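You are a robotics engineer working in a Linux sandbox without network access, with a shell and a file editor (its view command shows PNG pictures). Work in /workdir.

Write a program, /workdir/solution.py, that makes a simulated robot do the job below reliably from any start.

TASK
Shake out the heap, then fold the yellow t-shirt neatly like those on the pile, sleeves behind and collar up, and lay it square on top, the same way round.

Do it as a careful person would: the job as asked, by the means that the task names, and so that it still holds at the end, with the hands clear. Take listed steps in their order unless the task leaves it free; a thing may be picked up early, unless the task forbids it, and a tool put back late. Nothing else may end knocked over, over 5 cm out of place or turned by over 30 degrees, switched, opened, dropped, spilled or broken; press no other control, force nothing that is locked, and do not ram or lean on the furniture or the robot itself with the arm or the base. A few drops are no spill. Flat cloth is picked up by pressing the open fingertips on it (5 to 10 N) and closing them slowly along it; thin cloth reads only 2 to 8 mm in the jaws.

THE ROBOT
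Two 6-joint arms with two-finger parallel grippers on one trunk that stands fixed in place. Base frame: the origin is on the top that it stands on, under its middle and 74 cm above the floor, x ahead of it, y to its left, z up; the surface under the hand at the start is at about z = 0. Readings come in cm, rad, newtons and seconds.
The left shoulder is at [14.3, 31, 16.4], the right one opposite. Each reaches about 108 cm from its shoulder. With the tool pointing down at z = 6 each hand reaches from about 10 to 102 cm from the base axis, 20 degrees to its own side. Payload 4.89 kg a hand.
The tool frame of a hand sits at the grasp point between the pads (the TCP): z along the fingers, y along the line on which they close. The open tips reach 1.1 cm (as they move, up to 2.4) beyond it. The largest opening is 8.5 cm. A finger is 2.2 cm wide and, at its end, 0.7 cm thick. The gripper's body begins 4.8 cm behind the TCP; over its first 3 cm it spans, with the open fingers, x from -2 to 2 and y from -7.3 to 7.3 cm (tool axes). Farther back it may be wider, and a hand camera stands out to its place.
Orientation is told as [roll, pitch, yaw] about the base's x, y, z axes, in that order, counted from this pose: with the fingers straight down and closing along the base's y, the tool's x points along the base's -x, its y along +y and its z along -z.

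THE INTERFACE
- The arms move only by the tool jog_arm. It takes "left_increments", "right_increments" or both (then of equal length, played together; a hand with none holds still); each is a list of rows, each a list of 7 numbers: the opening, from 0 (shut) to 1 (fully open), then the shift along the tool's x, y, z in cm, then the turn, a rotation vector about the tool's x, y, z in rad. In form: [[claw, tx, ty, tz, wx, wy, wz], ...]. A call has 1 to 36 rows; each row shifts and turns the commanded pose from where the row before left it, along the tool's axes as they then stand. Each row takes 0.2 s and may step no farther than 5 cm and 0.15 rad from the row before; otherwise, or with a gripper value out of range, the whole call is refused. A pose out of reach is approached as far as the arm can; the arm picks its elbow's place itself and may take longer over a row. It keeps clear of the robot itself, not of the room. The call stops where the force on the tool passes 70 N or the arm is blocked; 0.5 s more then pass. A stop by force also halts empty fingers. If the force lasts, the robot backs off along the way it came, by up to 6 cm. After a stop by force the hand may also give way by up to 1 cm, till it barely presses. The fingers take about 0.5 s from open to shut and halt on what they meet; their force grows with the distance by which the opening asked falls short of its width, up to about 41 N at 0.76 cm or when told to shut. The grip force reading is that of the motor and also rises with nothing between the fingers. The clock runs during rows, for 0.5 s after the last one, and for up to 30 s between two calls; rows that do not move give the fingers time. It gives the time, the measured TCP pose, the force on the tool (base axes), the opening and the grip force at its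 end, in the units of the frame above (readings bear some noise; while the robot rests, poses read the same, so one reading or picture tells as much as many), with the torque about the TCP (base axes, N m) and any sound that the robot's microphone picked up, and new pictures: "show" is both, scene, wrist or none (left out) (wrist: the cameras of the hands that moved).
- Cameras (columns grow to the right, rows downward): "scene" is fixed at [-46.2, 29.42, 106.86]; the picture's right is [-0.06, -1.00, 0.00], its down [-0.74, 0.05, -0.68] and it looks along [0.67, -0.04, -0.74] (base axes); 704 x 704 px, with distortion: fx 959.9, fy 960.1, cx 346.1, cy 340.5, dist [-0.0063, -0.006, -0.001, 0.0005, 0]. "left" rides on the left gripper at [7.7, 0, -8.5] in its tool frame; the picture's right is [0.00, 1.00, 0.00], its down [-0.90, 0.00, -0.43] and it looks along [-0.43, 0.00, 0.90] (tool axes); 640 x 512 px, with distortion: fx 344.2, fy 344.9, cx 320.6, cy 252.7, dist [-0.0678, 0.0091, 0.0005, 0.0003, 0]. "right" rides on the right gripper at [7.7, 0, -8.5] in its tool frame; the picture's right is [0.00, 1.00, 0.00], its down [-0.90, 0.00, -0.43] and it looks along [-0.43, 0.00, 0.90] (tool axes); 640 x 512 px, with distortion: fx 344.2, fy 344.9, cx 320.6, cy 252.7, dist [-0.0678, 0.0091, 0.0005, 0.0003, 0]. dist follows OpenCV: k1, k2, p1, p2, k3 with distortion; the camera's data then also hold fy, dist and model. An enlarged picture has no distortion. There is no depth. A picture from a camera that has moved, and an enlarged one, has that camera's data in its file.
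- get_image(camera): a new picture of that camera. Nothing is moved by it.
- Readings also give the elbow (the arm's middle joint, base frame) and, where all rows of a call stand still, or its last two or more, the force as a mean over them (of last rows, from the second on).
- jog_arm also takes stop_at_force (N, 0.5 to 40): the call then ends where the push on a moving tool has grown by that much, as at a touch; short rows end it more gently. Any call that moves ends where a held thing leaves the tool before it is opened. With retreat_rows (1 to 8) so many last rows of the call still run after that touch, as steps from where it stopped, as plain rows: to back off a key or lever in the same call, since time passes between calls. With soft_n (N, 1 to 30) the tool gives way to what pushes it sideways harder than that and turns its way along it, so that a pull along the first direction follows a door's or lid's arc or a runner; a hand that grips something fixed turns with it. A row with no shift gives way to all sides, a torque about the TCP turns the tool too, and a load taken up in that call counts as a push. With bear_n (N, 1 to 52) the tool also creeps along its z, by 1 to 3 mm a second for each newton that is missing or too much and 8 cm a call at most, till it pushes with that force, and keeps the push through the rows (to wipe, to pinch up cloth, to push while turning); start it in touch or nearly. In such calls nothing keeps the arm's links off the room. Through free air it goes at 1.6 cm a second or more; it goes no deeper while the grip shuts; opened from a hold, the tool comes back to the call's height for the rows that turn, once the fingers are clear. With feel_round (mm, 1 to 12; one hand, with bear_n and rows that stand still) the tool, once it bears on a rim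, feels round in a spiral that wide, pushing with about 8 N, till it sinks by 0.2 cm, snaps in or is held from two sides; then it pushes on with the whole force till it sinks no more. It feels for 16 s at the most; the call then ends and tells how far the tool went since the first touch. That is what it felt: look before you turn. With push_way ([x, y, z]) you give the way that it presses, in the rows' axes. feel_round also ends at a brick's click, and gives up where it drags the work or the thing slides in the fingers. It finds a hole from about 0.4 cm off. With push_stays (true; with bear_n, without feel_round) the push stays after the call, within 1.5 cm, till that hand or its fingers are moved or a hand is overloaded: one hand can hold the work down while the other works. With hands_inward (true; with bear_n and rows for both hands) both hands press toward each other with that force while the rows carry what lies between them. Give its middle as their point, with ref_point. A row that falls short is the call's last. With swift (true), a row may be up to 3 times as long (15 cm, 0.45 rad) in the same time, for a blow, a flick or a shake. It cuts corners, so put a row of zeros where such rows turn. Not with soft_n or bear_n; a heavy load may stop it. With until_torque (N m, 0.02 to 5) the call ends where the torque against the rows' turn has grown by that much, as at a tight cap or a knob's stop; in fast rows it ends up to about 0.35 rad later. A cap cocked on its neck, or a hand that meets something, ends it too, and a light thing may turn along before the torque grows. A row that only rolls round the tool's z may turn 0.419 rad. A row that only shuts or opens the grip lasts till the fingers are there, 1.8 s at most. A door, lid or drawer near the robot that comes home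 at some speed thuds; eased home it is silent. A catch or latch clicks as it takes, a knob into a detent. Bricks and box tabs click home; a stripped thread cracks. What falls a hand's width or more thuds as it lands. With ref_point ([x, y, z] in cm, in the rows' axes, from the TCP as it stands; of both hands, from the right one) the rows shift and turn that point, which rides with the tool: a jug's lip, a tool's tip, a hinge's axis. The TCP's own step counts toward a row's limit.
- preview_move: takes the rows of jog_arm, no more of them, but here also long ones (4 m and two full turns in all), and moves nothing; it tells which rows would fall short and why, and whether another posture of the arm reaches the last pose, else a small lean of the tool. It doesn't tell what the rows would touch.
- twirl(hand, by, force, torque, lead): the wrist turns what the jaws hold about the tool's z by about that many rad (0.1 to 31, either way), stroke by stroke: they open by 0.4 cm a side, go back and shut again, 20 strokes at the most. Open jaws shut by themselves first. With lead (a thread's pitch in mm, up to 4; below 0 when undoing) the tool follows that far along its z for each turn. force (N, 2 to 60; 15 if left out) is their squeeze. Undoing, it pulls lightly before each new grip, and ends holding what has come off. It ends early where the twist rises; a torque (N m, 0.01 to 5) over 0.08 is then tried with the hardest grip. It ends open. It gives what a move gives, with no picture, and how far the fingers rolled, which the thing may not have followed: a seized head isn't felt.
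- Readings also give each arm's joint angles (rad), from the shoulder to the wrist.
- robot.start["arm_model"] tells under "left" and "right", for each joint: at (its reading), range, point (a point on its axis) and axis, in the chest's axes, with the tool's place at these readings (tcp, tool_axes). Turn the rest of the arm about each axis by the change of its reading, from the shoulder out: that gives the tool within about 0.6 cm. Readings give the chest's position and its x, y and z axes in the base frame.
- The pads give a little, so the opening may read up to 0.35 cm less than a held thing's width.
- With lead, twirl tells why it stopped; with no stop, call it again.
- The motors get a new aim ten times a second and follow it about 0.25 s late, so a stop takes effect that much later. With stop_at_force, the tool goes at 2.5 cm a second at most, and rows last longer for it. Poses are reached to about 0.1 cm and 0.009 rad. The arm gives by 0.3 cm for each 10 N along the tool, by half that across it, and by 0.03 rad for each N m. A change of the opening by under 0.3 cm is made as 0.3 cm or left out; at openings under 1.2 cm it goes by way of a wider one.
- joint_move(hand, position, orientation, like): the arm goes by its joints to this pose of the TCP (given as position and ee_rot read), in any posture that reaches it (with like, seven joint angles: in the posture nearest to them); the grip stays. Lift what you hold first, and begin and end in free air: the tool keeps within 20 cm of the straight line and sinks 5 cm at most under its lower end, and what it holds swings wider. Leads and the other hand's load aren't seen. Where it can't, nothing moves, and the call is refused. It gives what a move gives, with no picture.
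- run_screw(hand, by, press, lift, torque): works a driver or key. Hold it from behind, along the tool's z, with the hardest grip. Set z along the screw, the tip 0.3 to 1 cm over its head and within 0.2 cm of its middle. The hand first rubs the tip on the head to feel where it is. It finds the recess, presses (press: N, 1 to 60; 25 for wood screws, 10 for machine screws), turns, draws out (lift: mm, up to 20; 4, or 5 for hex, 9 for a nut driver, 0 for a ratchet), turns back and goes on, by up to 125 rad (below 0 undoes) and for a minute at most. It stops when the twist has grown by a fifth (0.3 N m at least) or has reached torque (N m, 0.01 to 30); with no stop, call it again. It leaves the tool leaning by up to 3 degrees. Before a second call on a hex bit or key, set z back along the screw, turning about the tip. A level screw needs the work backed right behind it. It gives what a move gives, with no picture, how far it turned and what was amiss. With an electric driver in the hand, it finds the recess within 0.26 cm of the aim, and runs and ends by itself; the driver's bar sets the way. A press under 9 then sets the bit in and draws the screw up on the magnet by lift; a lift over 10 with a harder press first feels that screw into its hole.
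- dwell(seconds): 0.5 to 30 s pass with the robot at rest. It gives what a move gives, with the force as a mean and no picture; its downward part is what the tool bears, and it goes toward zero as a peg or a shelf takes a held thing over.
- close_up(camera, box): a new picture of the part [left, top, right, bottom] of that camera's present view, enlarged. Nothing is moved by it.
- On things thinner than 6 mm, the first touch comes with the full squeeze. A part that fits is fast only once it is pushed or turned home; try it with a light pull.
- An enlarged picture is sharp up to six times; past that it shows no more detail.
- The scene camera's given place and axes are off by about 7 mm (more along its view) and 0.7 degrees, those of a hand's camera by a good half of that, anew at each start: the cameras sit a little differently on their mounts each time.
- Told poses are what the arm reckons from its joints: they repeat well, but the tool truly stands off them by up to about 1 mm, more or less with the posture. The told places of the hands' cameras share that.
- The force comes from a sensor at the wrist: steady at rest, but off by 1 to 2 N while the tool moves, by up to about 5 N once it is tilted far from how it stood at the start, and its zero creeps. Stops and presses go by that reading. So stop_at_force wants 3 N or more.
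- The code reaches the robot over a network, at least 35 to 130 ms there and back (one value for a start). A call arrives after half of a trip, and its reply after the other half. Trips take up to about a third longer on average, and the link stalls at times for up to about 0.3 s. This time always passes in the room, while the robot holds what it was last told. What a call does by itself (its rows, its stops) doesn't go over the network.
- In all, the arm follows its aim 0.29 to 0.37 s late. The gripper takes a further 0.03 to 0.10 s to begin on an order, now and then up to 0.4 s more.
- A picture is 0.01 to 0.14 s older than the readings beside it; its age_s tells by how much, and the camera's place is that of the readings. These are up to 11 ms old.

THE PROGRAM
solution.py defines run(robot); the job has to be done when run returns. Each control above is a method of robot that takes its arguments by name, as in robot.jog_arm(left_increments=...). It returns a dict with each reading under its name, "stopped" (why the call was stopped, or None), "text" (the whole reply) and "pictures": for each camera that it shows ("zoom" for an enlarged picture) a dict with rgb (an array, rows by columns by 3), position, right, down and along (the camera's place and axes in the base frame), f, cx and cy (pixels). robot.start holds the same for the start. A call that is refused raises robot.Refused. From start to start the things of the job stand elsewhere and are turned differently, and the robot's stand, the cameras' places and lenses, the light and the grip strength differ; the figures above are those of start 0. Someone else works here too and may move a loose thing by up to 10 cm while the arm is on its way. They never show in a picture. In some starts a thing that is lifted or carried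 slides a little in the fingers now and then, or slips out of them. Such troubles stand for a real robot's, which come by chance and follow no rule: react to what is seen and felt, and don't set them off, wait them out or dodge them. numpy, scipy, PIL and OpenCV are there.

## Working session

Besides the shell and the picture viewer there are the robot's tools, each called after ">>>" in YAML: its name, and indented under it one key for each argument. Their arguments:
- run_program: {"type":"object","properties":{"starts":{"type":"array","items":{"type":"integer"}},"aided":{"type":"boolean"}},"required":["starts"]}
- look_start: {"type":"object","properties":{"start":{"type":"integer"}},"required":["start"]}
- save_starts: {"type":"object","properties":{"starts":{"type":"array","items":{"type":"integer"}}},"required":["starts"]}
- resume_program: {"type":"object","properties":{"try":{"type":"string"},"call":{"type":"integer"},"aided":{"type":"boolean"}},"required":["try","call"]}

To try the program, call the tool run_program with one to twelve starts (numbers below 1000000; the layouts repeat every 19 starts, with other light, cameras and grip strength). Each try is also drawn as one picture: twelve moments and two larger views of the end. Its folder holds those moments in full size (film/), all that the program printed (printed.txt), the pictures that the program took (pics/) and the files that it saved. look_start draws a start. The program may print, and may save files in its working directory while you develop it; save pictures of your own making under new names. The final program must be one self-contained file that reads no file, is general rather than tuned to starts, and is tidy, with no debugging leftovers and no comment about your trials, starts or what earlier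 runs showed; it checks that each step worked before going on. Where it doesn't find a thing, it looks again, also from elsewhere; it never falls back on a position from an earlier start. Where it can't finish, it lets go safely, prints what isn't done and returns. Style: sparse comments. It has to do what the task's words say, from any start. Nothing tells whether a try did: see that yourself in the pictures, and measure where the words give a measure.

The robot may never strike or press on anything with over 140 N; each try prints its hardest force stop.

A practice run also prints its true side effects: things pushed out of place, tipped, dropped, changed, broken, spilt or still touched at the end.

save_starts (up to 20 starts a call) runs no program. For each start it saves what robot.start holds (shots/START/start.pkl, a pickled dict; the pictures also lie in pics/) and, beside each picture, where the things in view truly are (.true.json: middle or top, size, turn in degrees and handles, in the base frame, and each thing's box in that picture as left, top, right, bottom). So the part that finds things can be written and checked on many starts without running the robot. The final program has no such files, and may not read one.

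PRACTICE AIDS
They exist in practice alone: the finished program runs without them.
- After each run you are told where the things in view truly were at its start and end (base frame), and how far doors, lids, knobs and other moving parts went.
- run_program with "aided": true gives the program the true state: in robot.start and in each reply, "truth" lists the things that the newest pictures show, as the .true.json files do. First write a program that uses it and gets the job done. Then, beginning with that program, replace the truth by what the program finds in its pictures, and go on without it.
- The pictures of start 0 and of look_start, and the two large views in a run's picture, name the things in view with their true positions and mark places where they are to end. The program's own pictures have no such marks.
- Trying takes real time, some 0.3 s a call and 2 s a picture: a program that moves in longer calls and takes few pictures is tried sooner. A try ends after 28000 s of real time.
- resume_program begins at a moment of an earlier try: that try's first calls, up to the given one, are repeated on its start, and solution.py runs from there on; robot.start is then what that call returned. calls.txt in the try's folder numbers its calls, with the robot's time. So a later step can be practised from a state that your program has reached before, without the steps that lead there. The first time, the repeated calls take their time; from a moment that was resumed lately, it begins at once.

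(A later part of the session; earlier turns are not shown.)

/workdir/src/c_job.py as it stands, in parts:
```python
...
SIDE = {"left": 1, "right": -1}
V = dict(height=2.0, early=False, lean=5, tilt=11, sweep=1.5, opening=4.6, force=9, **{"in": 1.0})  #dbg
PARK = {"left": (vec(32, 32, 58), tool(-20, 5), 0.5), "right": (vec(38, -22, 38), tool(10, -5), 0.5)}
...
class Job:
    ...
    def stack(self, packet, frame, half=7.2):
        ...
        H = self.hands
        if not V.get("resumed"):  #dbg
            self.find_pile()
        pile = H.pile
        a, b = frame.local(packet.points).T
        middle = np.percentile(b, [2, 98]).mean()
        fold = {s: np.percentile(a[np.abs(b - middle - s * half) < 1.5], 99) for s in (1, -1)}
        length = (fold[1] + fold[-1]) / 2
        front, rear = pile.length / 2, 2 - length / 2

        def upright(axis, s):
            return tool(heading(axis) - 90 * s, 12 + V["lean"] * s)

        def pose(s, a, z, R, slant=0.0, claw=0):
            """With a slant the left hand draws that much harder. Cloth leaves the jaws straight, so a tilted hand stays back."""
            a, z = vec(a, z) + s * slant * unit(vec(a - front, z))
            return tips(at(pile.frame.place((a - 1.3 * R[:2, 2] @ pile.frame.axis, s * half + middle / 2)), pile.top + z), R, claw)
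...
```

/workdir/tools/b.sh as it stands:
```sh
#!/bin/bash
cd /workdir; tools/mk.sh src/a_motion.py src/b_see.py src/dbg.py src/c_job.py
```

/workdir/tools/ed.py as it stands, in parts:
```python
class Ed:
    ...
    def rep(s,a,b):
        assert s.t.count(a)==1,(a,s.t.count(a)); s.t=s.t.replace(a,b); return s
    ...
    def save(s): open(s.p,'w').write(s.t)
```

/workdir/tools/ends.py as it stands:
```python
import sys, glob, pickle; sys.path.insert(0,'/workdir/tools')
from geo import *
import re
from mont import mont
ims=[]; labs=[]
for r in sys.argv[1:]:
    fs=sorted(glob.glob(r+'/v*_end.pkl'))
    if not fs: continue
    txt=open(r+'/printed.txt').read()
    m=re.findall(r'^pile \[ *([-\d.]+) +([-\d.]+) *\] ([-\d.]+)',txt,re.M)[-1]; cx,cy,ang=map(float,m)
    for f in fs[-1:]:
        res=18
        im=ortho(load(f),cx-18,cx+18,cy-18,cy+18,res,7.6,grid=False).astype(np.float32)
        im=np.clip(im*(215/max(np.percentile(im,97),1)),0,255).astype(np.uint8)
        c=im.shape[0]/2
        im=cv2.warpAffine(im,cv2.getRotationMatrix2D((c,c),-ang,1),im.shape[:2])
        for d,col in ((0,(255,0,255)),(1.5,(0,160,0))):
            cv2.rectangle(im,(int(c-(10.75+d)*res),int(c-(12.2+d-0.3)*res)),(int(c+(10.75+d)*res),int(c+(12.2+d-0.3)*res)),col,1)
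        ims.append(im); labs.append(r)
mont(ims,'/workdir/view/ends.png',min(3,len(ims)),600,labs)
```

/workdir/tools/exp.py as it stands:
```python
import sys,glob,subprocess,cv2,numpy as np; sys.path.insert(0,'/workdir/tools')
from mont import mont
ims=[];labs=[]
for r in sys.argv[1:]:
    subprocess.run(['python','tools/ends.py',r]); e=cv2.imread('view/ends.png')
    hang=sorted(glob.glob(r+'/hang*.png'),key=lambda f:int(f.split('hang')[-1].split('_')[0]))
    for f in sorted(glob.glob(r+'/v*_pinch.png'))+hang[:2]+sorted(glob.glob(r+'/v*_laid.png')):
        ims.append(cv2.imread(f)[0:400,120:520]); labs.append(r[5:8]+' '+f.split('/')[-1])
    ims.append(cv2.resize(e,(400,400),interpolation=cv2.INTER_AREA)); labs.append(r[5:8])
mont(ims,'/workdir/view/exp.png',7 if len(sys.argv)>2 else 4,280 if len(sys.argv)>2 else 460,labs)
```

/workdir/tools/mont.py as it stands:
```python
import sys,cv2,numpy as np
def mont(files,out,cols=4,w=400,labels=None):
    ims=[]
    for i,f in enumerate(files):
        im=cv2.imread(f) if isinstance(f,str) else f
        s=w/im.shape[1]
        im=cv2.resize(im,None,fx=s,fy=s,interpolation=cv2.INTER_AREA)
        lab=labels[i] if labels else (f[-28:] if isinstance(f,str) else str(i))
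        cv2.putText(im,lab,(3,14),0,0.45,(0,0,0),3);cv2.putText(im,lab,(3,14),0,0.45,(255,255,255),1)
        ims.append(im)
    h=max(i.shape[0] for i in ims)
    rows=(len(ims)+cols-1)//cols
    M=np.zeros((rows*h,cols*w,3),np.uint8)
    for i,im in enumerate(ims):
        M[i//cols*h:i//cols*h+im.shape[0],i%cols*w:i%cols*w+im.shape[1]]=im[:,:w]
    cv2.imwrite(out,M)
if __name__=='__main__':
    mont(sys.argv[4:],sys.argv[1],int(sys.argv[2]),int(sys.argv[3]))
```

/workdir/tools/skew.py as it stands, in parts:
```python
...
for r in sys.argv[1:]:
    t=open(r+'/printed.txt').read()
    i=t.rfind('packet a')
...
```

>>> resume_program:
  try: "026_start68"
  call: 76
  aided: true

```text
start 68: the program ran to its end; ended at 222 s after 17 calls; force stops 0; side effects: none; picture: runs/029_start68/film.png
truly, at the start (base frame, cm): yellow t-shirt middle [23.6, 17.2, 3.5], its own corners (two of the hem, then the upper outer ends) [[15.8, 19.3, 0.2], [23.6, 19.5, 0.1], [23.1, 7.2, 0.1], [19.2, 25.6, 0.3]], the middle of its top edge [31.5, 10.2, 0.2], 18% lying open
truly, at the end (base frame, cm): yellow t-shirt middle [32.4, -27.8, 7.5], its own corners (two of the hem, then the upper outer ends) [[41.2, -22.1, 6.4], [37.9, -36.8, 6.4], [40.0, -37.4, 6.7], [38.8, -20.0, 7.1]], the middle of its top edge [43.9, -27.8, 3.4], 30% lying open; folded blue t-shirt middle [30.9, -27.8, 5.2], turned -96.0 degrees; folded red t-shirt middle [31.1, -28.9, 3.1], turned -95.0 degrees; folded grey t-shirt middle [31.7, -28.6, 1.0], turned -98.0 degrees
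lane 18.5 pile [ 30.32756989 -27.73821114]
/workdir/runs/029_start68 29
variant {'height': 2.5, 'early': False, 'lean': 0, 'tilt': 0, 'sweep': 0, 'opening': 4.2, 'force': 6, 'in': 2.3, 'resumed': True}
    packet a [ 0.1 22.1] b [-9.2  8. ] nose [np.float64(21.8), np.float64(22.0)]
pile [ 30.3 -27.7] -6.4 [24.1 21.5  5.9]
[161|202] pinched l[31.1, 26.3, 3.3] F[1.4, -0.5, 6.0] w0.45 r[31.8, 11.8, 3.3] F[1.4, 1.2, 5.4] w0.45
    hang edges [ 10.8 -12.3] middle -0.8
    truth H [[46.4, -24.0, 8.4], [41.9, -37.0, 10.1]] S [[46.1, -37.6, 10.3], [47.7, -21.7, 11.7]] N [50.5, -30.2, 5.0] open 0.11 top 31.5 box [[41.1, -37.1, 10.6], [52.0, -42.0, 7.7], [52.6, -20.0, 6.0], [42.9, -20.2, 11.4]]
    truth blue [30.9, -27.8, 5.2] -6.0
    slant 0.15 hands' middle -0.3
    choose: room 2.2 cost 1.8
    place [array([-13., -13., -95.]), array([35.,  4., 85.])]
[354|214] carried l[23.0, -19.3, 11.6] F[0.4, -2.3, 1.2] w0.4 r[22.9, -34.2, 11.0] F[-0.5, -2.0, -0.8] w0.35
    truth H [[41.1, -22.1, 6.4], [37.9, -36.8, 6.4]] S [[40.0, -37.4, 6.7], [38.7, -20.0, 7.1]] N [44.1, -27.8, 3.5] open 0.29 top 10.6 box [[21.2, -36.0, 9.0], [43.6, -40.2, 7.2], [45.1, -17.7, 4.4], [21.6, -17.8, 8.2]]
    choose: room 7.1 cost 0.0
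  v07_end area 491
    truth H [[41.2, -22.1, 6.4], [37.9, -36.8, 6.4]] S [[40.0, -37.4, 6.7], [38.8, -20.0, 7.1]] N [43.9, -27.8, 3.4] open 0.3 top 9.9 box [[20.7, -36.0, 8.5], [43.6, -40.2, 7.0], [44.9, -17.7, 4.0], [21.6, -17.4, 7.6]]
    edges off (rear, right / front, left) [[0.8, -0.3], [1.9, 0.5]] fill 0.88
```

>>> resume_program:
  try: "026_start68"
  call: 76
  aided: true

```text
start 68: the program ran to its end; ended at 221 s after 17 calls; force stops 0; side effects: none; picture: runs/030_start68/film.png
truly, at the start (base frame, cm): yellow t-shirt middle [23.6, 17.2, 3.5], its own corners (two of the hem, then the upper outer ends) [[15.8, 19.3, 0.2], [23.6, 19.5, 0.1], [23.1, 7.2, 0.1], [19.2, 25.6, 0.3]], the middle of its top edge [31.5, 10.2, 0.2], 18% lying open
truly, at the end (base frame, cm): yellow t-shirt middle [27.9, -28.1, 7.7], its own corners (two of the hem, then the upper outer ends) [[39.9, -28.4, 6.7], [37.8, -33.5, 8.1], [30.8, -32.7, 8.4], [32.4, -22.6, 7.1]], the middle of its top edge [39.5, -30.1, 7.3], 25% lying open; folded blue t-shirt middle [30.9, -27.8, 5.2], turned -96.0 degrees; folded red t-shirt middle [31.1, -28.9, 3.1], turned -95.0 degrees; folded grey t-shirt middle [31.7, -28.6, 1.0], turned -98.0 degrees
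lane 18.5 pile [ 30.32756989 -27.73821114]
/workdir/runs/030_start68 30
variant {'height': 0.6, 'early': True, 'lean': 0, 'tilt': 30, 'sweep': 1.0, 'opening': 4.2, 'force': 5, 'in': 0.6, 'resumed': True}
    packet a [ 0.1 22.1] b [-9.2  8. ] nose [np.float64(21.8), np.float64(22.0)]
pile [ 30.3 -27.7] -6.4 [24.1 21.5  5.9]
[164|201] pinched l[32.2, 26.4, 2.8] F[-1.4, -3.5, 7.4] w0.83 r[32.8, 11.7, 2.8] F[-0.1, -1.9, 6.8] w0.77
    hang edges [ 7.4 -8.9] middle -0.7
    truth H [[46.4, -28.9, 9.2], [47.4, -35.2, 11.2]] S [[47.5, -33.9, 18.0], [48.3, -24.4, 18.0]] N [49.3, -30.9, 9.6] open 0.08 top 32.9 box [[42.0, -37.0, 11.4], [49.1, -38.1, 26.9], [50.4, -21.6, 26.9], [44.7, -22.1, 11.1]]
    truth blue [30.9, -27.8, 5.2] -6.0
    slant 0.15 hands' middle -0.3
    choose: room 2.2 cost 1.8
    place [array([-13., -13., -95.]), array([35.,  4., 85.])]
[311|213] carried l[23.0, -19.3, 11.5] F[-0.1, -2.0, 1.1] w0.77 r[22.9, -34.1, 11.2] F[0.4, -1.9, -0.2] w0.67
    truth H [[39.9, -28.4, 6.8], [37.7, -33.5, 8.3]] S [[30.7, -32.7, 8.4], [32.4, -22.5, 7.1]] N [39.5, -30.1, 7.5] open 0.21 top 11.8 box [[20.5, -35.6, 8.0], [37.4, -38.0, 9.1], [40.5, -21.2, 7.5], [22.8, -17.1, 10.6]]
    choose: room 7.1 cost 0.0
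  v07_end area 422
    truth H [[39.9, -28.4, 6.7], [37.8, -33.5, 8.1]] S [[30.8, -32.7, 8.4], [32.4, -22.6, 7.1]] N [39.5, -30.1, 7.3] open 0.25 top 10.4 box [[16.1, -34.7, 8.6], [37.6, -37.9, 8.9], [40.6, -21.2, 7.3], [18.7, -17.1, 7.5]]
    edges off (rear, right / front, left) [[-1.9, 0.2], [-1.9, -1.6]] fill 0.89
```

>>> resume_program:
  try: "026_start68"
  call: 76
  aided: true

```text
start 68: the program ran to its end; ended at 219 s after 20 calls; force stops 0; side effects: none; picture: runs/031_start68/film.png
truly, at the start (base frame, cm): yellow t-shirt middle [23.6, 17.2, 3.5], its own corners (two of the hem, then the upper outer ends) [[15.8, 19.3, 0.2], [23.6, 19.5, 0.1], [23.1, 7.2, 0.1], [19.2, 25.6, 0.3]], the middle of its top edge [31.5, 10.2, 0.2], 18% lying open
truly, at the end (base frame, cm): yellow t-shirt middle [29.8, -28.2, 7.6], its own corners (two of the hem, then the upper outer ends) [[42.2, -25.6, 6.4], [39.9, -34.0, 7.7], [33.2, -32.1, 7.3], [35.7, -22.7, 7.6]], the middle of its top edge [41.8, -30.9, 6.5], 26% lying open; folded blue t-shirt middle [30.9, -27.8, 5.2], turned -96.0 degrees; folded red t-shirt middle [31.1, -28.9, 3.1], turned -95.0 degrees; folded grey t-shirt middle [31.7, -28.6, 1.0], turned -98.0 degrees
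lane 18.5 pile [ 30.32756989 -27.73821114]
/workdir/runs/031_start68 31
variant {'height': 2.0, 'early': False, 'lean': 0, 'tilt': 11, 'sweep': 0.8, 'opening': 4.6, 'force': 9, 'in': 0.6, 'resumed': True}
    packet a [ 0.1 22.1] b [-9.2  8. ] nose [np.float64(21.8), np.float64(22.0)]
pile [ 30.3 -27.7] -6.4 [24.1 21.5  5.9]
[88|197] pinched l[32.1, 26.3, 3.3] F[1.4, -0.8, 8.7] w0.67 r[32.6, 11.9, 3.0] F[0.2, 1.2, 10.0] w0.83
    hang edges [  8.  -10.2] middle -1.1
    truth H [[45.6, -26.9, 7.4], [47.4, -35.3, 9.1]] S [[47.8, -33.8, 16.6], [47.9, -24.7, 14.1]] N [49.6, -32.4, 7.8] open 0.08 top 32.1 box [[41.8, -37.6, 11.2], [48.1, -39.2, 23.0], [50.4, -21.2, 27.7], [43.2, -22.2, 9.3]]
    truth blue [30.9, -27.8, 5.2] -6.0
    hang edges [ 8.7 -9.5] middle -0.4
    truth H [[46.3, -26.2, 7.5], [47.7, -34.8, 9.0]] S [[47.9, -33.4, 16.5], [48.3, -24.3, 14.4]] N [50.0, -31.8, 7.9] open 0.07 top 32.0 box [[42.1, -37.1, 10.9], [48.0, -39.2, 24.1], [50.5, -21.2, 28.1], [44.0, -21.5, 9.4]]
    slant 0.3 hands' middle -0.3
    choose: room 2.4 cost 1.8
    place [array([-13., -13., -95.]), array([35.,  4., 85.])]
[204|211] carried l[22.9, -19.4, 11.5] F[0.6, -2.1, 1.4] w0.61 r[23.1, -34.2, 11.1] F[-0.3, -1.8, -1.6] w0.77
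    truth H [[42.2, -25.6, 6.4], [39.8, -33.9, 7.8]] S [[33.2, -32.1, 7.3], [35.6, -22.6, 7.7]] N [41.8, -30.9, 6.7] open 0.24 top 11.1 box [[21.0, -35.7, 8.4], [39.7, -38.7, 8.4], [43.3, -21.7, 6.7], [21.8, -17.7, 8.9]]
    choose: room 7.1 cost 0.0
  v09_end area 450
    truth H [[42.2, -25.6, 6.4], [39.9, -34.0, 7.7]] S [[33.2, -32.1, 7.3], [35.7, -22.7, 7.6]] N [41.8, -30.9, 6.5] open 0.26 top 10.4 box [[18.8, -35.7, 8.9], [39.8, -38.7, 8.2], [43.3, -21.7, 6.6], [20.9, -17.5, 7.8]]
    edges off (rear, right / front, left) [[-0.4, 0.3], [0.1, -1.2]] fill 0.91
```

```bash
cd /workdir; python tools/exp.py runs/028_* runs/029_* runs/030_* runs/031_*
```

```text
Traceback (most recent call last):
  File "/workdir/tools/ends.py", line 20, in <module>
    mont(ims,'/workdir/view/ends.png',min(3,len(ims)),600,labs)
    ~~~~^^^^^^^^^^^^^^^^^^^^^^^^^^^^^^^^^^^^^^^^^^^^^^^^^^^^^^^
  File "/workdir/tools/mont.py", line 11, in mont
    h=max(i.shape[0] for i in ims)
ValueError: max() iterable argument is empty
```

View /workdir/view/exp.png

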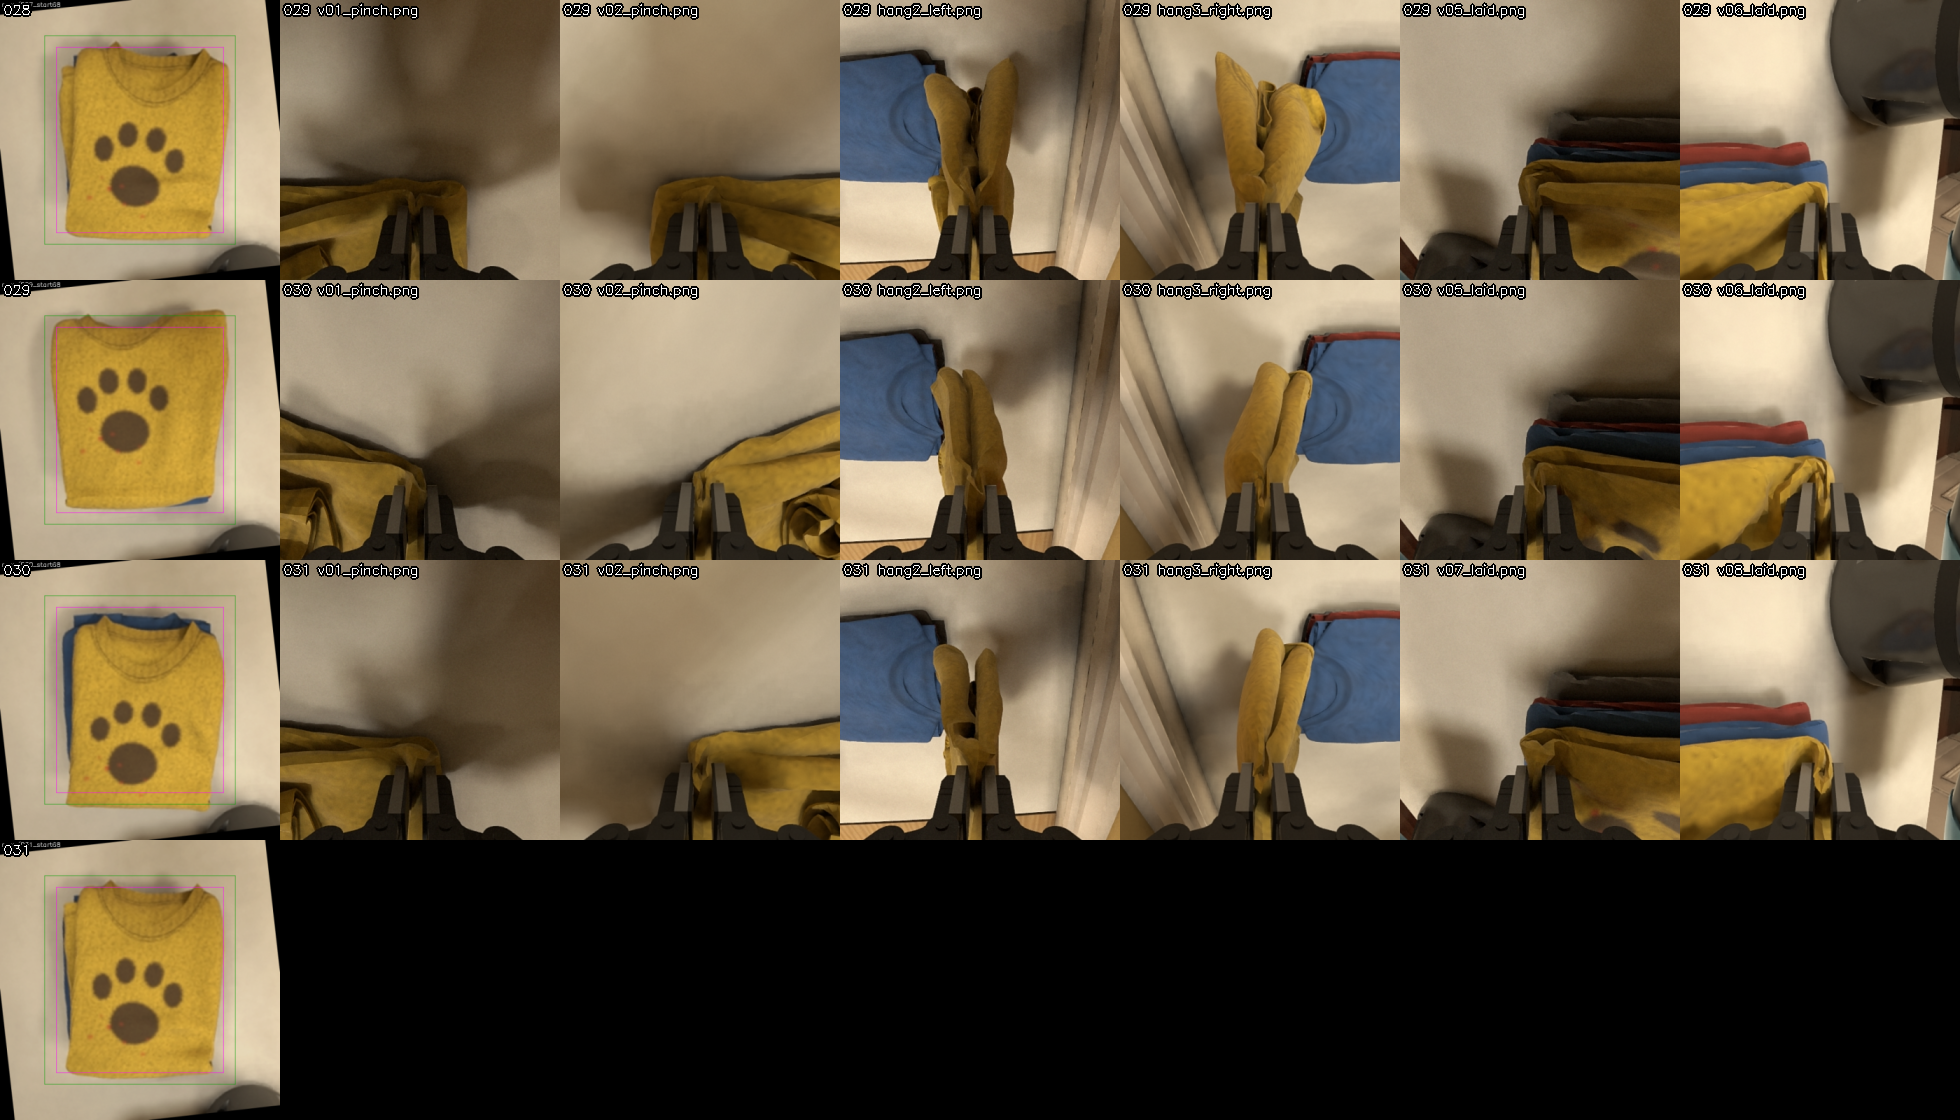

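```bash
cd /workdir && python - <<'E'
import sys; sys.path.insert(0,'tools')
from ed import Ed
Ed('c_job.py').rep('pile.length / 2, 2 - length / 2','pile.length / 2, 3.7 - length / 2').rep('V = dict(height=2.0, early=False, lean=5, tilt=11, sweep=1.5, opening=4.6, force=9, **{"in": 1.0})','V = dict(height=0.6, early=True, lean=0, tilt=30, sweep=1.0, opening=4.2, force=5, **{"in": 0.6})').save()
E
cat > variants.json <<'E'
{"32": {"in":-0.2},
 "33": {"in":1.3},
 "34": {"tilt":38,"in":0.4,"sweep":1.2}}
E
tools/mk.sh src/a_motion.py src/b_see.py src/dbg.py src/c_job.py src/x0.py src/x4.py
```

```text
(no output)
```

>>> resume_program:
  try: "026_start68"
  call: 76
  aided: true

```text
start 68: the program ran to its end; ended at 226 s after 17 calls; force stops 0; side effects: none; picture: runs/032_start68/film.png
truly, at the start (base frame, cm): yellow t-shirt middle [23.6, 17.2, 3.5], its own corners (two of the hem, then the upper outer ends) [[15.8, 19.3, 0.2], [23.6, 19.5, 0.1], [23.1, 7.2, 0.1], [19.2, 25.6, 0.3]], the middle of its top edge [31.5, 10.2, 0.2], 18% lying open
truly, at the end (base frame, cm): yellow t-shirt middle [31.0, -28.4, 7.6], its own corners (two of the hem, then the upper outer ends) [[42.9, -28.5, 6.4], [41.3, -34.6, 7.4], [34.2, -32.4, 7.1], [36.1, -22.7, 7.3]], the middle of its top edge [42.5, -30.4, 7.2], 25% lying open; folded blue t-shirt middle [30.9, -27.8, 5.2], turned -97.0 degrees; folded red t-shirt middle [31.1, -28.9, 3.1], turned -95.0 degrees; folded grey t-shirt middle [31.7, -28.6, 1.0], turned -98.0 degrees
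lane 18.5 pile [ 30.32756989 -27.73821114]
/workdir/runs/032_start68 32
variant {'height': 0.6, 'early': True, 'lean': 0, 'tilt': 30, 'sweep': 1.0, 'opening': 4.2, 'force': 5, 'in': -0.2, 'resumed': True}
    packet a [ 0.1 22.1] b [-9.2  8. ] nose [np.float64(21.8), np.float64(22.0)]
pile [ 30.3 -27.7] -6.4 [24.1 21.5  5.9]
[146|205] pinched l[33.0, 26.4, 2.7] F[0.0, -4.4, 9.5] w0.83 r[33.5, 11.7, 2.8] F[0.9, -0.9, 5.1] w0.88
    hang edges [ 8.4 -9.6] middle -0.6
    truth H [[45.6, -28.3, 7.9], [47.8, -34.9, 9.1]] S [[47.5, -33.4, 16.9], [48.3, -23.9, 16.3]] N [50.2, -31.1, 9.0] open 0.08 top 32.8 box [[42.8, -38.3, 10.7], [48.2, -39.5, 16.0], [50.9, -22.1, 12.4], [44.4, -22.5, 8.7]]
    truth blue [30.9, -27.8, 5.2] -6.0
    slant 0.1 hands' middle -0.3
    choose: room 2.4 cost 1.2
    place [array([ -1., -18., -96.]), array([18.,  2., 84.])]
[293|218] carried l[24.1, -19.3, 11.4] F[0.9, -0.9, 0.8] w0.77 r[23.5, -34.3, 11.3] F[0.6, -0.5, -1.0] w0.77
    truth H [[42.9, -28.5, 6.5], [41.2, -34.6, 7.5]] S [[34.2, -32.4, 7.1], [36.0, -22.7, 7.3]] N [42.5, -30.4, 7.3] open 0.22 top 11.6 box [[22.1, -35.8, 8.0], [40.0, -38.7, 10.0], [44.1, -21.2, 7.8], [24.0, -17.7, 9.4]]
    choose: room 7.1 cost 0.0
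  v07_end area 440
    truth H [[42.9, -28.5, 6.4], [41.3, -34.6, 7.4]] S [[34.2, -32.4, 7.1], [36.1, -22.7, 7.3]] N [42.5, -30.4, 7.2] open 0.25 top 10.4 box [[19.2, -34.8, 9.6], [40.2, -38.7, 9.9], [44.2, -21.2, 7.7], [22.1, -17.5, 7.7]]
    edges off (rear, right / front, left) [[0.9, 0.1], [1.1, -1.5]] fill 0.91
```

>>> resume_program:
  try: "026_start68"
  call: 76
  aided: true

```text
start 68: the program ran to its end; ended at 222 s after 17 calls; force stops 0; side effects: none; picture: runs/033_start68/film.png
truly, at the start (base frame, cm): yellow t-shirt middle [23.6, 17.2, 3.5], its own corners (two of the hem, then the upper outer ends) [[15.8, 19.3, 0.2], [23.6, 19.5, 0.1], [23.1, 7.2, 0.1], [19.2, 25.6, 0.3]], the middle of its top edge [31.5, 10.2, 0.2], 18% lying open
truly, at the end (base frame, cm): yellow t-shirt middle [28.9, -28.3, 7.6], its own corners (two of the hem, then the upper outer ends) [[41.2, -28.5, 6.8], [39.3, -33.5, 8.1], [32.2, -32.5, 7.5], [33.4, -23.1, 7.1]], the middle of its top edge [40.7, -30.7, 7.7], 25% lying open; folded blue t-shirt middle [30.9, -27.8, 5.2], turned -96.0 degrees; folded red t-shirt middle [31.1, -28.9, 3.1], turned -95.0 degrees; folded grey t-shirt middle [31.7, -28.6, 1.0], turned -98.0 degrees
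lane 18.5 pile [ 30.32756989 -27.73821114]
/workdir/runs/033_start68 33
variant {'height': 0.6, 'early': True, 'lean': 0, 'tilt': 30, 'sweep': 1.0, 'opening': 4.2, 'force': 5, 'in': 1.3, 'resumed': True}
    packet a [ 0.1 22.1] b [-9.2  8. ] nose [np.float64(21.8), np.float64(22.0)]
pile [ 30.3 -27.7] -6.4 [24.1 21.5  5.9]
[123|202] pinched l[31.5, 26.4, 3.0] F[-2.3, -4.2, 8.9] w0.8 r[32.1, 11.6, 3.0] F[-0.6, -2.0, 6.7] w0.83
    hang edges [ 8.  -8.6] middle -0.3
    truth H [[46.3, -28.0, 9.2], [47.2, -33.9, 9.8]] S [[47.5, -33.3, 18.1], [48.0, -24.3, 18.5]] N [48.8, -30.6, 10.2] open 0.08 top 32.8 box [[42.1, -36.9, 11.7], [48.8, -38.2, 27.6], [49.7, -20.4, 29.7], [44.7, -21.2, 10.5]]
    truth blue [30.9, -27.8, 5.2] -6.0
    slant 0.01 hands' middle -0.3
    choose: room 2.3 cost 1.2
    place [array([ -1., -18., -96.]), array([18.,  2., 84.])]
[249|215] carried l[24.1, -19.4, 11.4] F[1.0, -1.2, 0.9] w0.72 r[23.5, -34.3, 11.4] F[-0.1, -0.6, -0.3] w0.72
    truth H [[41.2, -28.5, 7.0], [39.2, -33.6, 8.2]] S [[32.1, -32.5, 7.5], [33.4, -23.1, 7.1]] N [40.6, -30.7, 8.0] open 0.2 top 12.0 box [[21.7, -35.1, 7.2], [37.8, -39.0, 8.6], [41.4, -20.8, 7.5], [24.6, -17.7, 9.9]]
    choose: room 7.1 cost 0.0
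  v07_end area 431
    truth H [[41.2, -28.5, 6.8], [39.3, -33.5, 8.1]] S [[32.2, -32.5, 7.5], [33.4, -23.1, 7.1]] N [40.7, -30.7, 7.7] open 0.25 top 9.8 box [[17.2, -34.7, 8.8], [38.0, -39.0, 8.4], [41.4, -20.8, 7.5], [20.3, -17.5, 8.1]]
    edges off (rear, right / front, left) [[-0.9, -0.1], [-0.9, -1.7]] fill 0.9
```

>>> resume_program:
  try: "026_start68"
  call: 76
  aided: true

```text
start 68: the program ran to its end; ended at 231 s after 20 calls; force stops 0; side effects: none; picture: runs/034_start68/film.png
truly, at the start (base frame, cm): yellow t-shirt middle [23.6, 17.2, 3.5], its own corners (two of the hem, then the upper outer ends) [[15.8, 19.3, 0.2], [23.6, 19.5, 0.1], [23.1, 7.2, 0.1], [19.2, 25.6, 0.3]], the middle of its top edge [31.5, 10.2, 0.2], 18% lying open
truly, at the end (base frame, cm): yellow t-shirt middle [29.3, -27.9, 7.6], its own corners (two of the hem, then the upper outer ends) [[41.7, -28.1, 7.4], [40.9, -33.0, 7.7], [32.6, -32.0, 7.2], [33.9, -22.1, 7.2]], the middle of its top edge [41.0, -29.5, 7.9], 25% lying open; folded blue t-shirt middle [30.9, -27.8, 5.2], turned -96.0 degrees; folded red t-shirt middle [31.1, -28.9, 3.1], turned -95.0 degrees; folded grey t-shirt middle [31.7, -28.6, 1.0], turned -98.0 degrees
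lane 18.5 pile [ 30.32756989 -27.73821114]
/workdir/runs/034_start68 34
variant {'height': 0.6, 'early': True, 'lean': 0, 'tilt': 38, 'sweep': 1.2, 'opening': 4.2, 'force': 5, 'in': 0.4, 'resumed': True}
    packet a [ 0.1 22.1] b [-9.2  8. ] nose [np.float64(21.8), np.float64(22.0)]
pile [ 30.3 -27.7] -6.4 [24.1 21.5  5.9]
[169|209] pinched l[32.1, 26.3, 2.8] F[-2.2, -5.0, 9.7] w0.88 r[32.7, 11.7, 2.7] F[1.2, -2.8, 4.9] w0.83
    hang edges [ 8.9 -7.8] middle 0.6
    truth H [[46.4, -27.4, 9.1], [47.4, -34.4, 10.7]] S [[47.6, -32.9, 17.8], [48.0, -23.4, 18.6]] N [49.0, -29.6, 9.9] open 0.08 top 32.7 box [[42.2, -36.2, 11.1], [49.3, -37.8, 26.3], [49.8, -20.9, 15.5], [44.6, -20.9, 10.4]]
    truth blue [30.9, -27.8, 5.2] -6.0
    hang edges [ 8.3 -8.4] middle -0.0
    truth H [[46.6, -28.1, 9.0], [47.5, -35.1, 11.1]] S [[47.7, -33.4, 18.1], [48.0, -23.8, 18.3]] N [49.2, -30.4, 10.1] open 0.08 top 33.2 box [[42.3, -36.9, 11.5], [49.3, -37.9, 26.8], [49.6, -20.8, 31.2], [44.7, -21.7, 10.1]]
    slant -0.36 hands' middle -0.3
    choose: room 1.9 cost 1.4
    place [array([ -1., -18., -96.]), array([18.,  2., 84.])]
[293|223] carried l[24.4, -19.2, 11.4] F[0.6, -1.3, 0.8] w0.8 r[23.2, -34.3, 11.4] F[0.0, -0.3, -0.6] w0.77
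    truth H [[41.7, -28.0, 7.6], [40.8, -33.0, 7.8]] S [[32.5, -32.0, 7.2], [33.9, -22.0, 7.2]] N [40.9, -29.4, 8.1] open 0.21 top 12.0 box [[21.8, -35.8, 7.6], [38.2, -38.2, 9.3], [41.8, -20.3, 7.8], [24.5, -17.6, 9.9]]
    choose: room 7.1 cost 0.0
  v09_end area 436
    truth H [[41.7, -28.1, 7.4], [40.9, -33.0, 7.7]] S [[32.6, -32.0, 7.2], [33.9, -22.1, 7.2]] N [41.0, -29.5, 7.9] open 0.25 top 9.6 box [[17.1, -34.5, 8.7], [38.3, -38.3, 9.1], [41.9, -20.5, 7.7], [20.7, -17.2, 8.8]]
    edges off (rear, right / front, left) [[-1.1, 0.5], [-0.3, -1.2]] fill 0.89
```

```bash
cd /workdir; python tools/ends.py runs/03[0234]_*
```

```text
(no output)
```

View /workdir/view/ends.png

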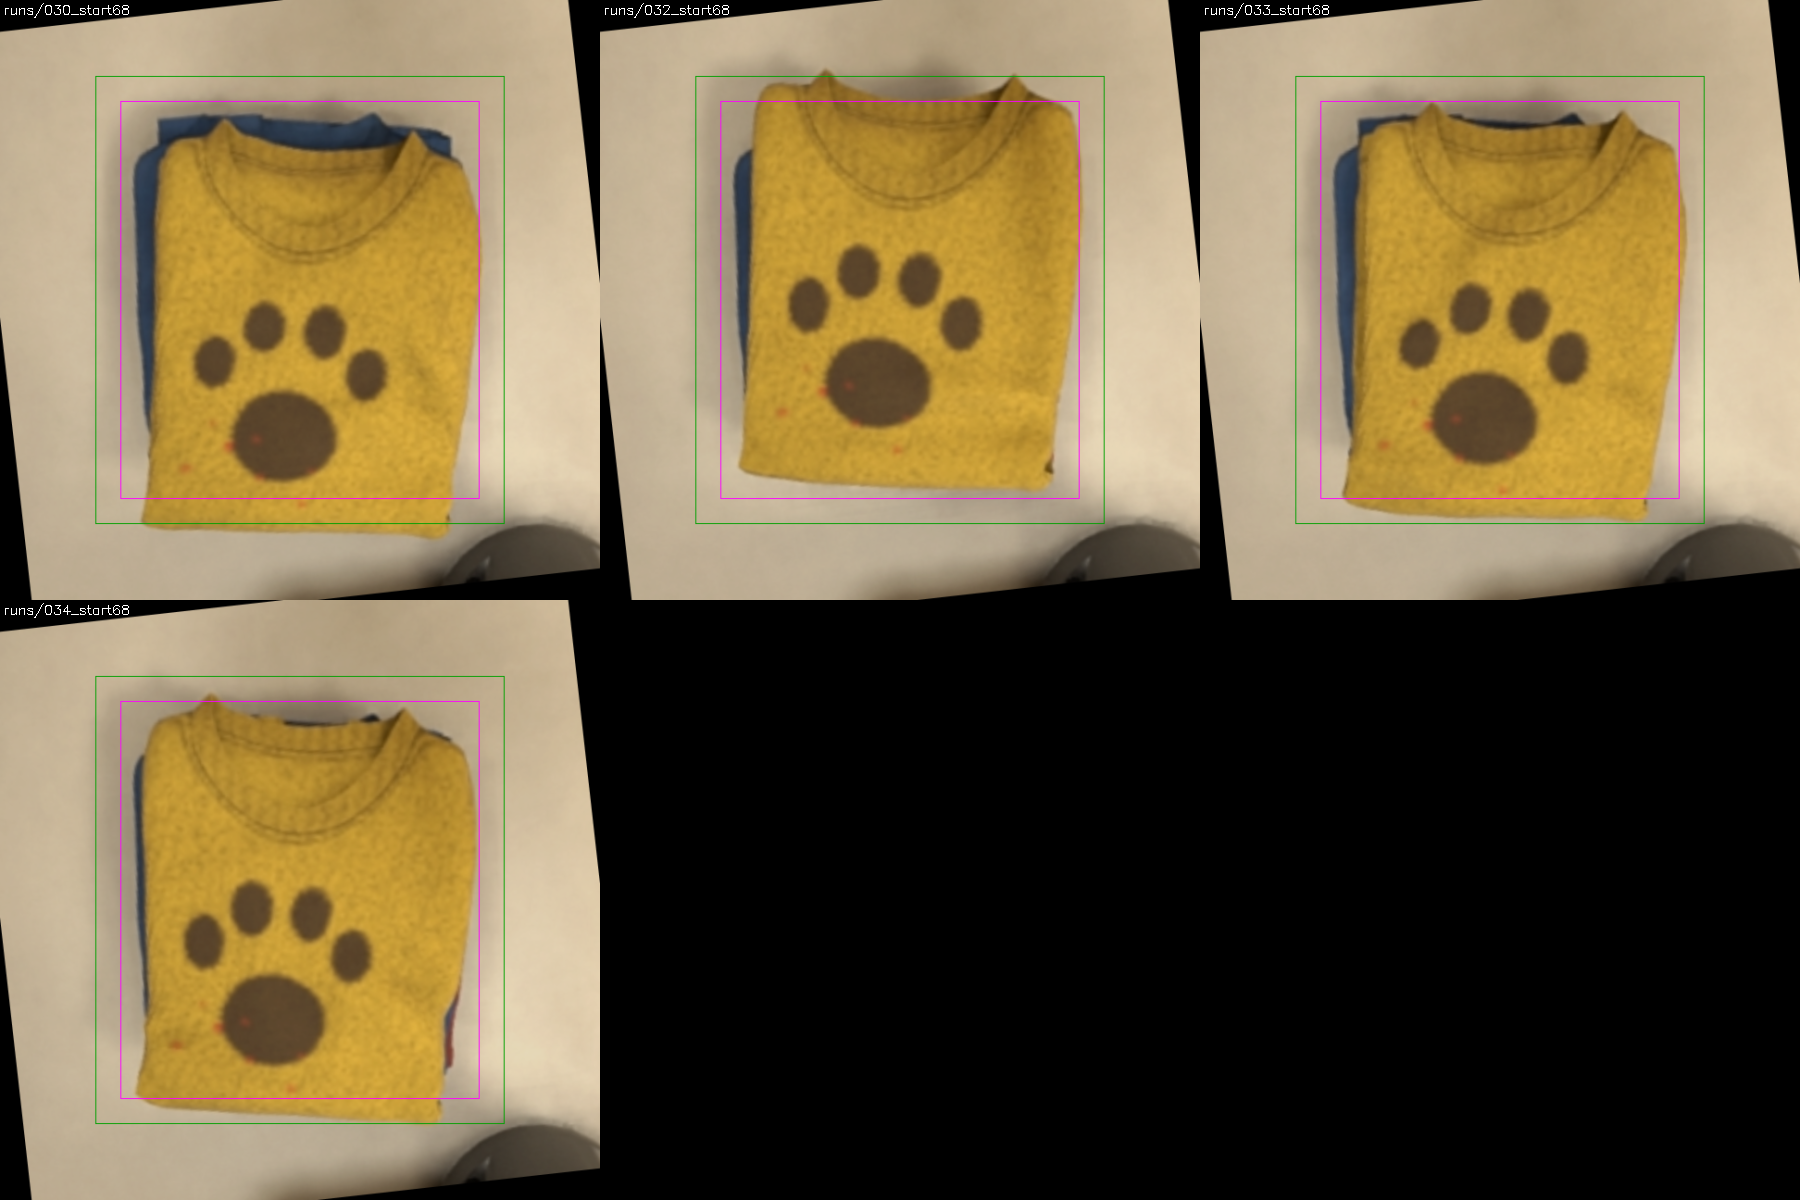

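```bash
cd /workdir && grep -n "travel = " runs/025_start38/solution.py runs/022_start19/solution.py; for d in runs/02[256]_*; do grep -aH "packet a" $d/printed.txt | sed 's/np.float64//g; s/printed.txt//' | tr '\n' ' '; awk '/packet a/{exit} /pinched/{p=$0} /land/{l=$0} END{print ""}' $d/printed.txt; done | grep packet | cut -c6-140; for d in runs/026_*; do awk '/packet a/{print l, "|", p, "|", c; exit} /pinched/{p=$0} /carried/{c=$0} /land/{l=$0}' $d/printed.txt | sed 's/F\[[^]]*\]//g; s/array//g; s/  */ /g' | cut -c1-210; done
```

```text
runs/025_start38/solution.py:1214:        travel = 2 * (station - H.pile.length - 4.5)
runs/022_start19/solution.py:1214:        travel = 2 * (HEM[0] - H.pile.length - inset) - 6.2
022_start19/:    packet a [-0.  20.3] b [-10.1   9.7] hem-nose [(23.5), (22.2)] inset 2.6011313983625968 
022_start22/:    packet a [ 0.2 22.6] b [-10.7   8.6] hem-nose [(24.0), (23.0)] inset 2.211031666221068 
022_start28/:    packet a [ 0.7 19.7] b [-7.8  8.6] hem-nose [(26.3), (27.3)] inset 3.4642886808283535 
022_start33/:    packet a [ 0.4 22.2] b [-8.4  8.7] hem-nose [(25.1), (24.6)] inset 3.5723961751479933 
022_start35/:    packet a [ 1.5 22.6] b [-8.3  8.5] hem-nose [(25.0), (25.6)] inset 3.6923465140661023 
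025_start39/:    packet a [ 0.4 24.8] b [-8.   8.6] nose [(24.7), (24.2)] hem 45.1 station 43.4 
025_start41/:    packet a [ 1.  23.7] b [-7.5  9.4] nose [(23.6), (23.2)] hem 46.3 station 44.6 
025_start42/:    packet a [ 0.7 24.1] b [-8.6  9.3] nose [(24.0), (23.8)] hem 46.1 station 44.4 
025_start43/:    packet a [ 0.5 24. ] b [-8.8  9.2] nose [(22.1), (24.2)] hem 46.9 station 45.2 
025_start45/:    packet a [ 1. 25.] b [-8.8  8.8] nose [(25.0), (24.5)] hem 46.0 station 44.3 
025_start46/:    packet a [ 0.6 23.3] b [-8.1  9.2] nose [(23.2), (23.0)] hem 46.6 station 44.9 
025_start48/:    packet a [ 0.8 25.4] b [-9.6 11.1] nose [(24.6), (25.1)] hem 47.0 station 45.3 
025_start51/:    packet a [ 0.7 23.2] b [-8.4  8.7] nose [(22.6), (23.2)] hem 45.3 station 43.6 
025_start55/:    packet a [ 0.5 22.6] b [-9.7  8.5] nose [(22.5), (22.5)] hem 45.9 station 44.2 
026_start59/:    packet a [ 0.7 23.6] b [-11.6  10. ] nose [(23.0), (23.3)] hem 45.7 station 44.0 
026_start62/:    packet a [ 0.6 23.7] b [-10.2   9.3] nose [(22.3), (23.8)] hem 45.0 station 43.3 
026_start63/:    packet a [ 0.4 22.4] b [-9.2  8.8] nose [(22.3), (22.3)] hem 45.9 station 44.2 
026_start64/:    packet a [ 0.8 22. ] b [-9.7  9.2] nose [(21.4), (21.9)] hem 45.9 station 44.2 
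026_start66/:    packet a [ 0.8 21.4] b [-9.2 10.2] nose [(20.8), (21.4)] hem 46.3 station 44.6 
026_start67/:    packet a [ 0.4 22.9] b [-7.6  9.3] nose [(22.7), (22.3)] hem 45.3 station 43.6 
026_start68/:    packet a [ 0.4 22.5] b [-9.4  7.7] nose [(22.1), (22.4)] hem 46.4 station 44.7 
026_start69/:    packet a [ 0.6 23.6] b [-9.6 11.5] nose [(23.2), (22.9)] hem 46.0 station 44.3 
026_start72/:    packet a [ 0.6 22.5] b [-10.    9.4] nose [(22.2), (22.4)] hem 46.0 station 44.3 
026_start73/:    packet a [ 0.3 23.3] b [-9.9  9.1] nose [(22.3), (23.3)] hem 46.6 station 44.9 
026_start75/:    packet a [ 0.5 24.1] b [-8.1  9.1] nose [(24.1), (23.9)] hem 44.5 station 42.8 
 land [([-12., 29., -7.]), ([ 27., -13., -8.])] | [1872|144] pinched l[56.1, 27.1, 2.8] w0.4 r[56.0, 18.0, 2.8] w0.6 | [1931|148] carried l[24.6, 27.0, 6.3] w0.36 r[22.5, 16.8, 6.2] w0.36
 land [([-12., 29., -6.]), ([ 10., -15., -3.])] | [2015|161] pinched l[54.3, 26.1, 2.9] w0.68 r[54.5, 14.7, 2.7] w0.29 | [2074|165] carried l[24.0, 26.8, 6.4] w0.68 r[22.0, 15.1, 6.4] w0.29
 land [([-12., 29., -9.]), ([ 10., -15., -6.])] | [1911|160] pinched l[55.5, 24.1, 2.8] w0.31 r[55.0, 13.6, 2.7] w0.51 | [1967|164] carried l[23.2, 25.6, 6.3] w0.31 r[20.7, 14.6, 6.2] w0.31
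 land [([-12., 29., -9.]), ([ 10., -15., -5.])] | [1775|138] pinched l[55.2, 20.3, 2.8] w0.36 r[54.8, 9.9, 2.7] w0.33 | [1841|142] carried l[23.4, 22.7, 6.3] w0.33 r[21.1, 11.8, 6.5] w0.33
 land [([-12., 29., -4.]), ([ 10., -15., -1.])] | [1686|135] pinched l[55.9, 24.9, 2.9] w0.4 r[56.6, 14.9, 2.7] w0.36 | [1760|139] carried l[22.9, 24.8, 6.2] w0.4 r[21.4, 13.8, 6.4] w0.36
 land [([-10., 15., -4.]), ([ 19., -14., -6.])] | [2410|190] pinched l[55.1, 22.7, 2.8] w0.35 r[55.0, 11.3, 2.7] w0.43 | [2452|194] carried l[23.9, 24.3, 6.5] w0.31 r[22.5, 12.0, 6.2] w0.43
 land [([-10., 15., -1.]), ([ 27., -13., -5.])] | [2217|175] pinched l[55.8, 25.7, 2.7] w0.45 r[56.2, 15.5, 2.8] w0.45 | [2271|179] carried l[23.0, 24.0, 6.3] w0.4 r[22.1, 12.5, 6.1] w0.45
 land [([-10., 15., -5.]), ([ 19., -14., -7.])] | [2279|186] pinched l[56.2, 22.8, 2.8] w0.27 r[55.8, 11.5, 2.8] w0.37 | [2318|190] carried l[24.0, 25.1, 6.5] w0.27 r[22.2, 13.0, 6.5] w0.37
 land [([-12., 29., -9.]), ([ 10., -15., -6.])] | [1952|158] pinched l[56.0, 21.6, 2.8] w0.36 r[55.2, 10.7, 2.8] w0.32 | [2010|162] carried l[23.9, 22.7, 6.3] w0.32 r[21.4, 11.5, 6.6] w0.32
 land [([-12., 29., -6.]), ([ 10., -15., -3.])] | [1712|144] pinched l[55.7, 23.0, 3.0] w0.31 r[55.9, 11.5, 2.7] w0.27 | [1772|149] carried l[22.5, 23.0, 6.4] w0.27 r[20.7, 11.1, 6.4] w0.27
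 land [([-10., 15., -5.]), ([ 27., -13., -9.])] | [2263|184] pinched l[54.5, 21.9, 2.8] w0.44 r[54.2, 11.4, 2.8] w0.44 | [2300|188] carried l[24.7, 23.4, 6.4] w0.44 r[23.1, 12.0, 6.2] w0.44
```

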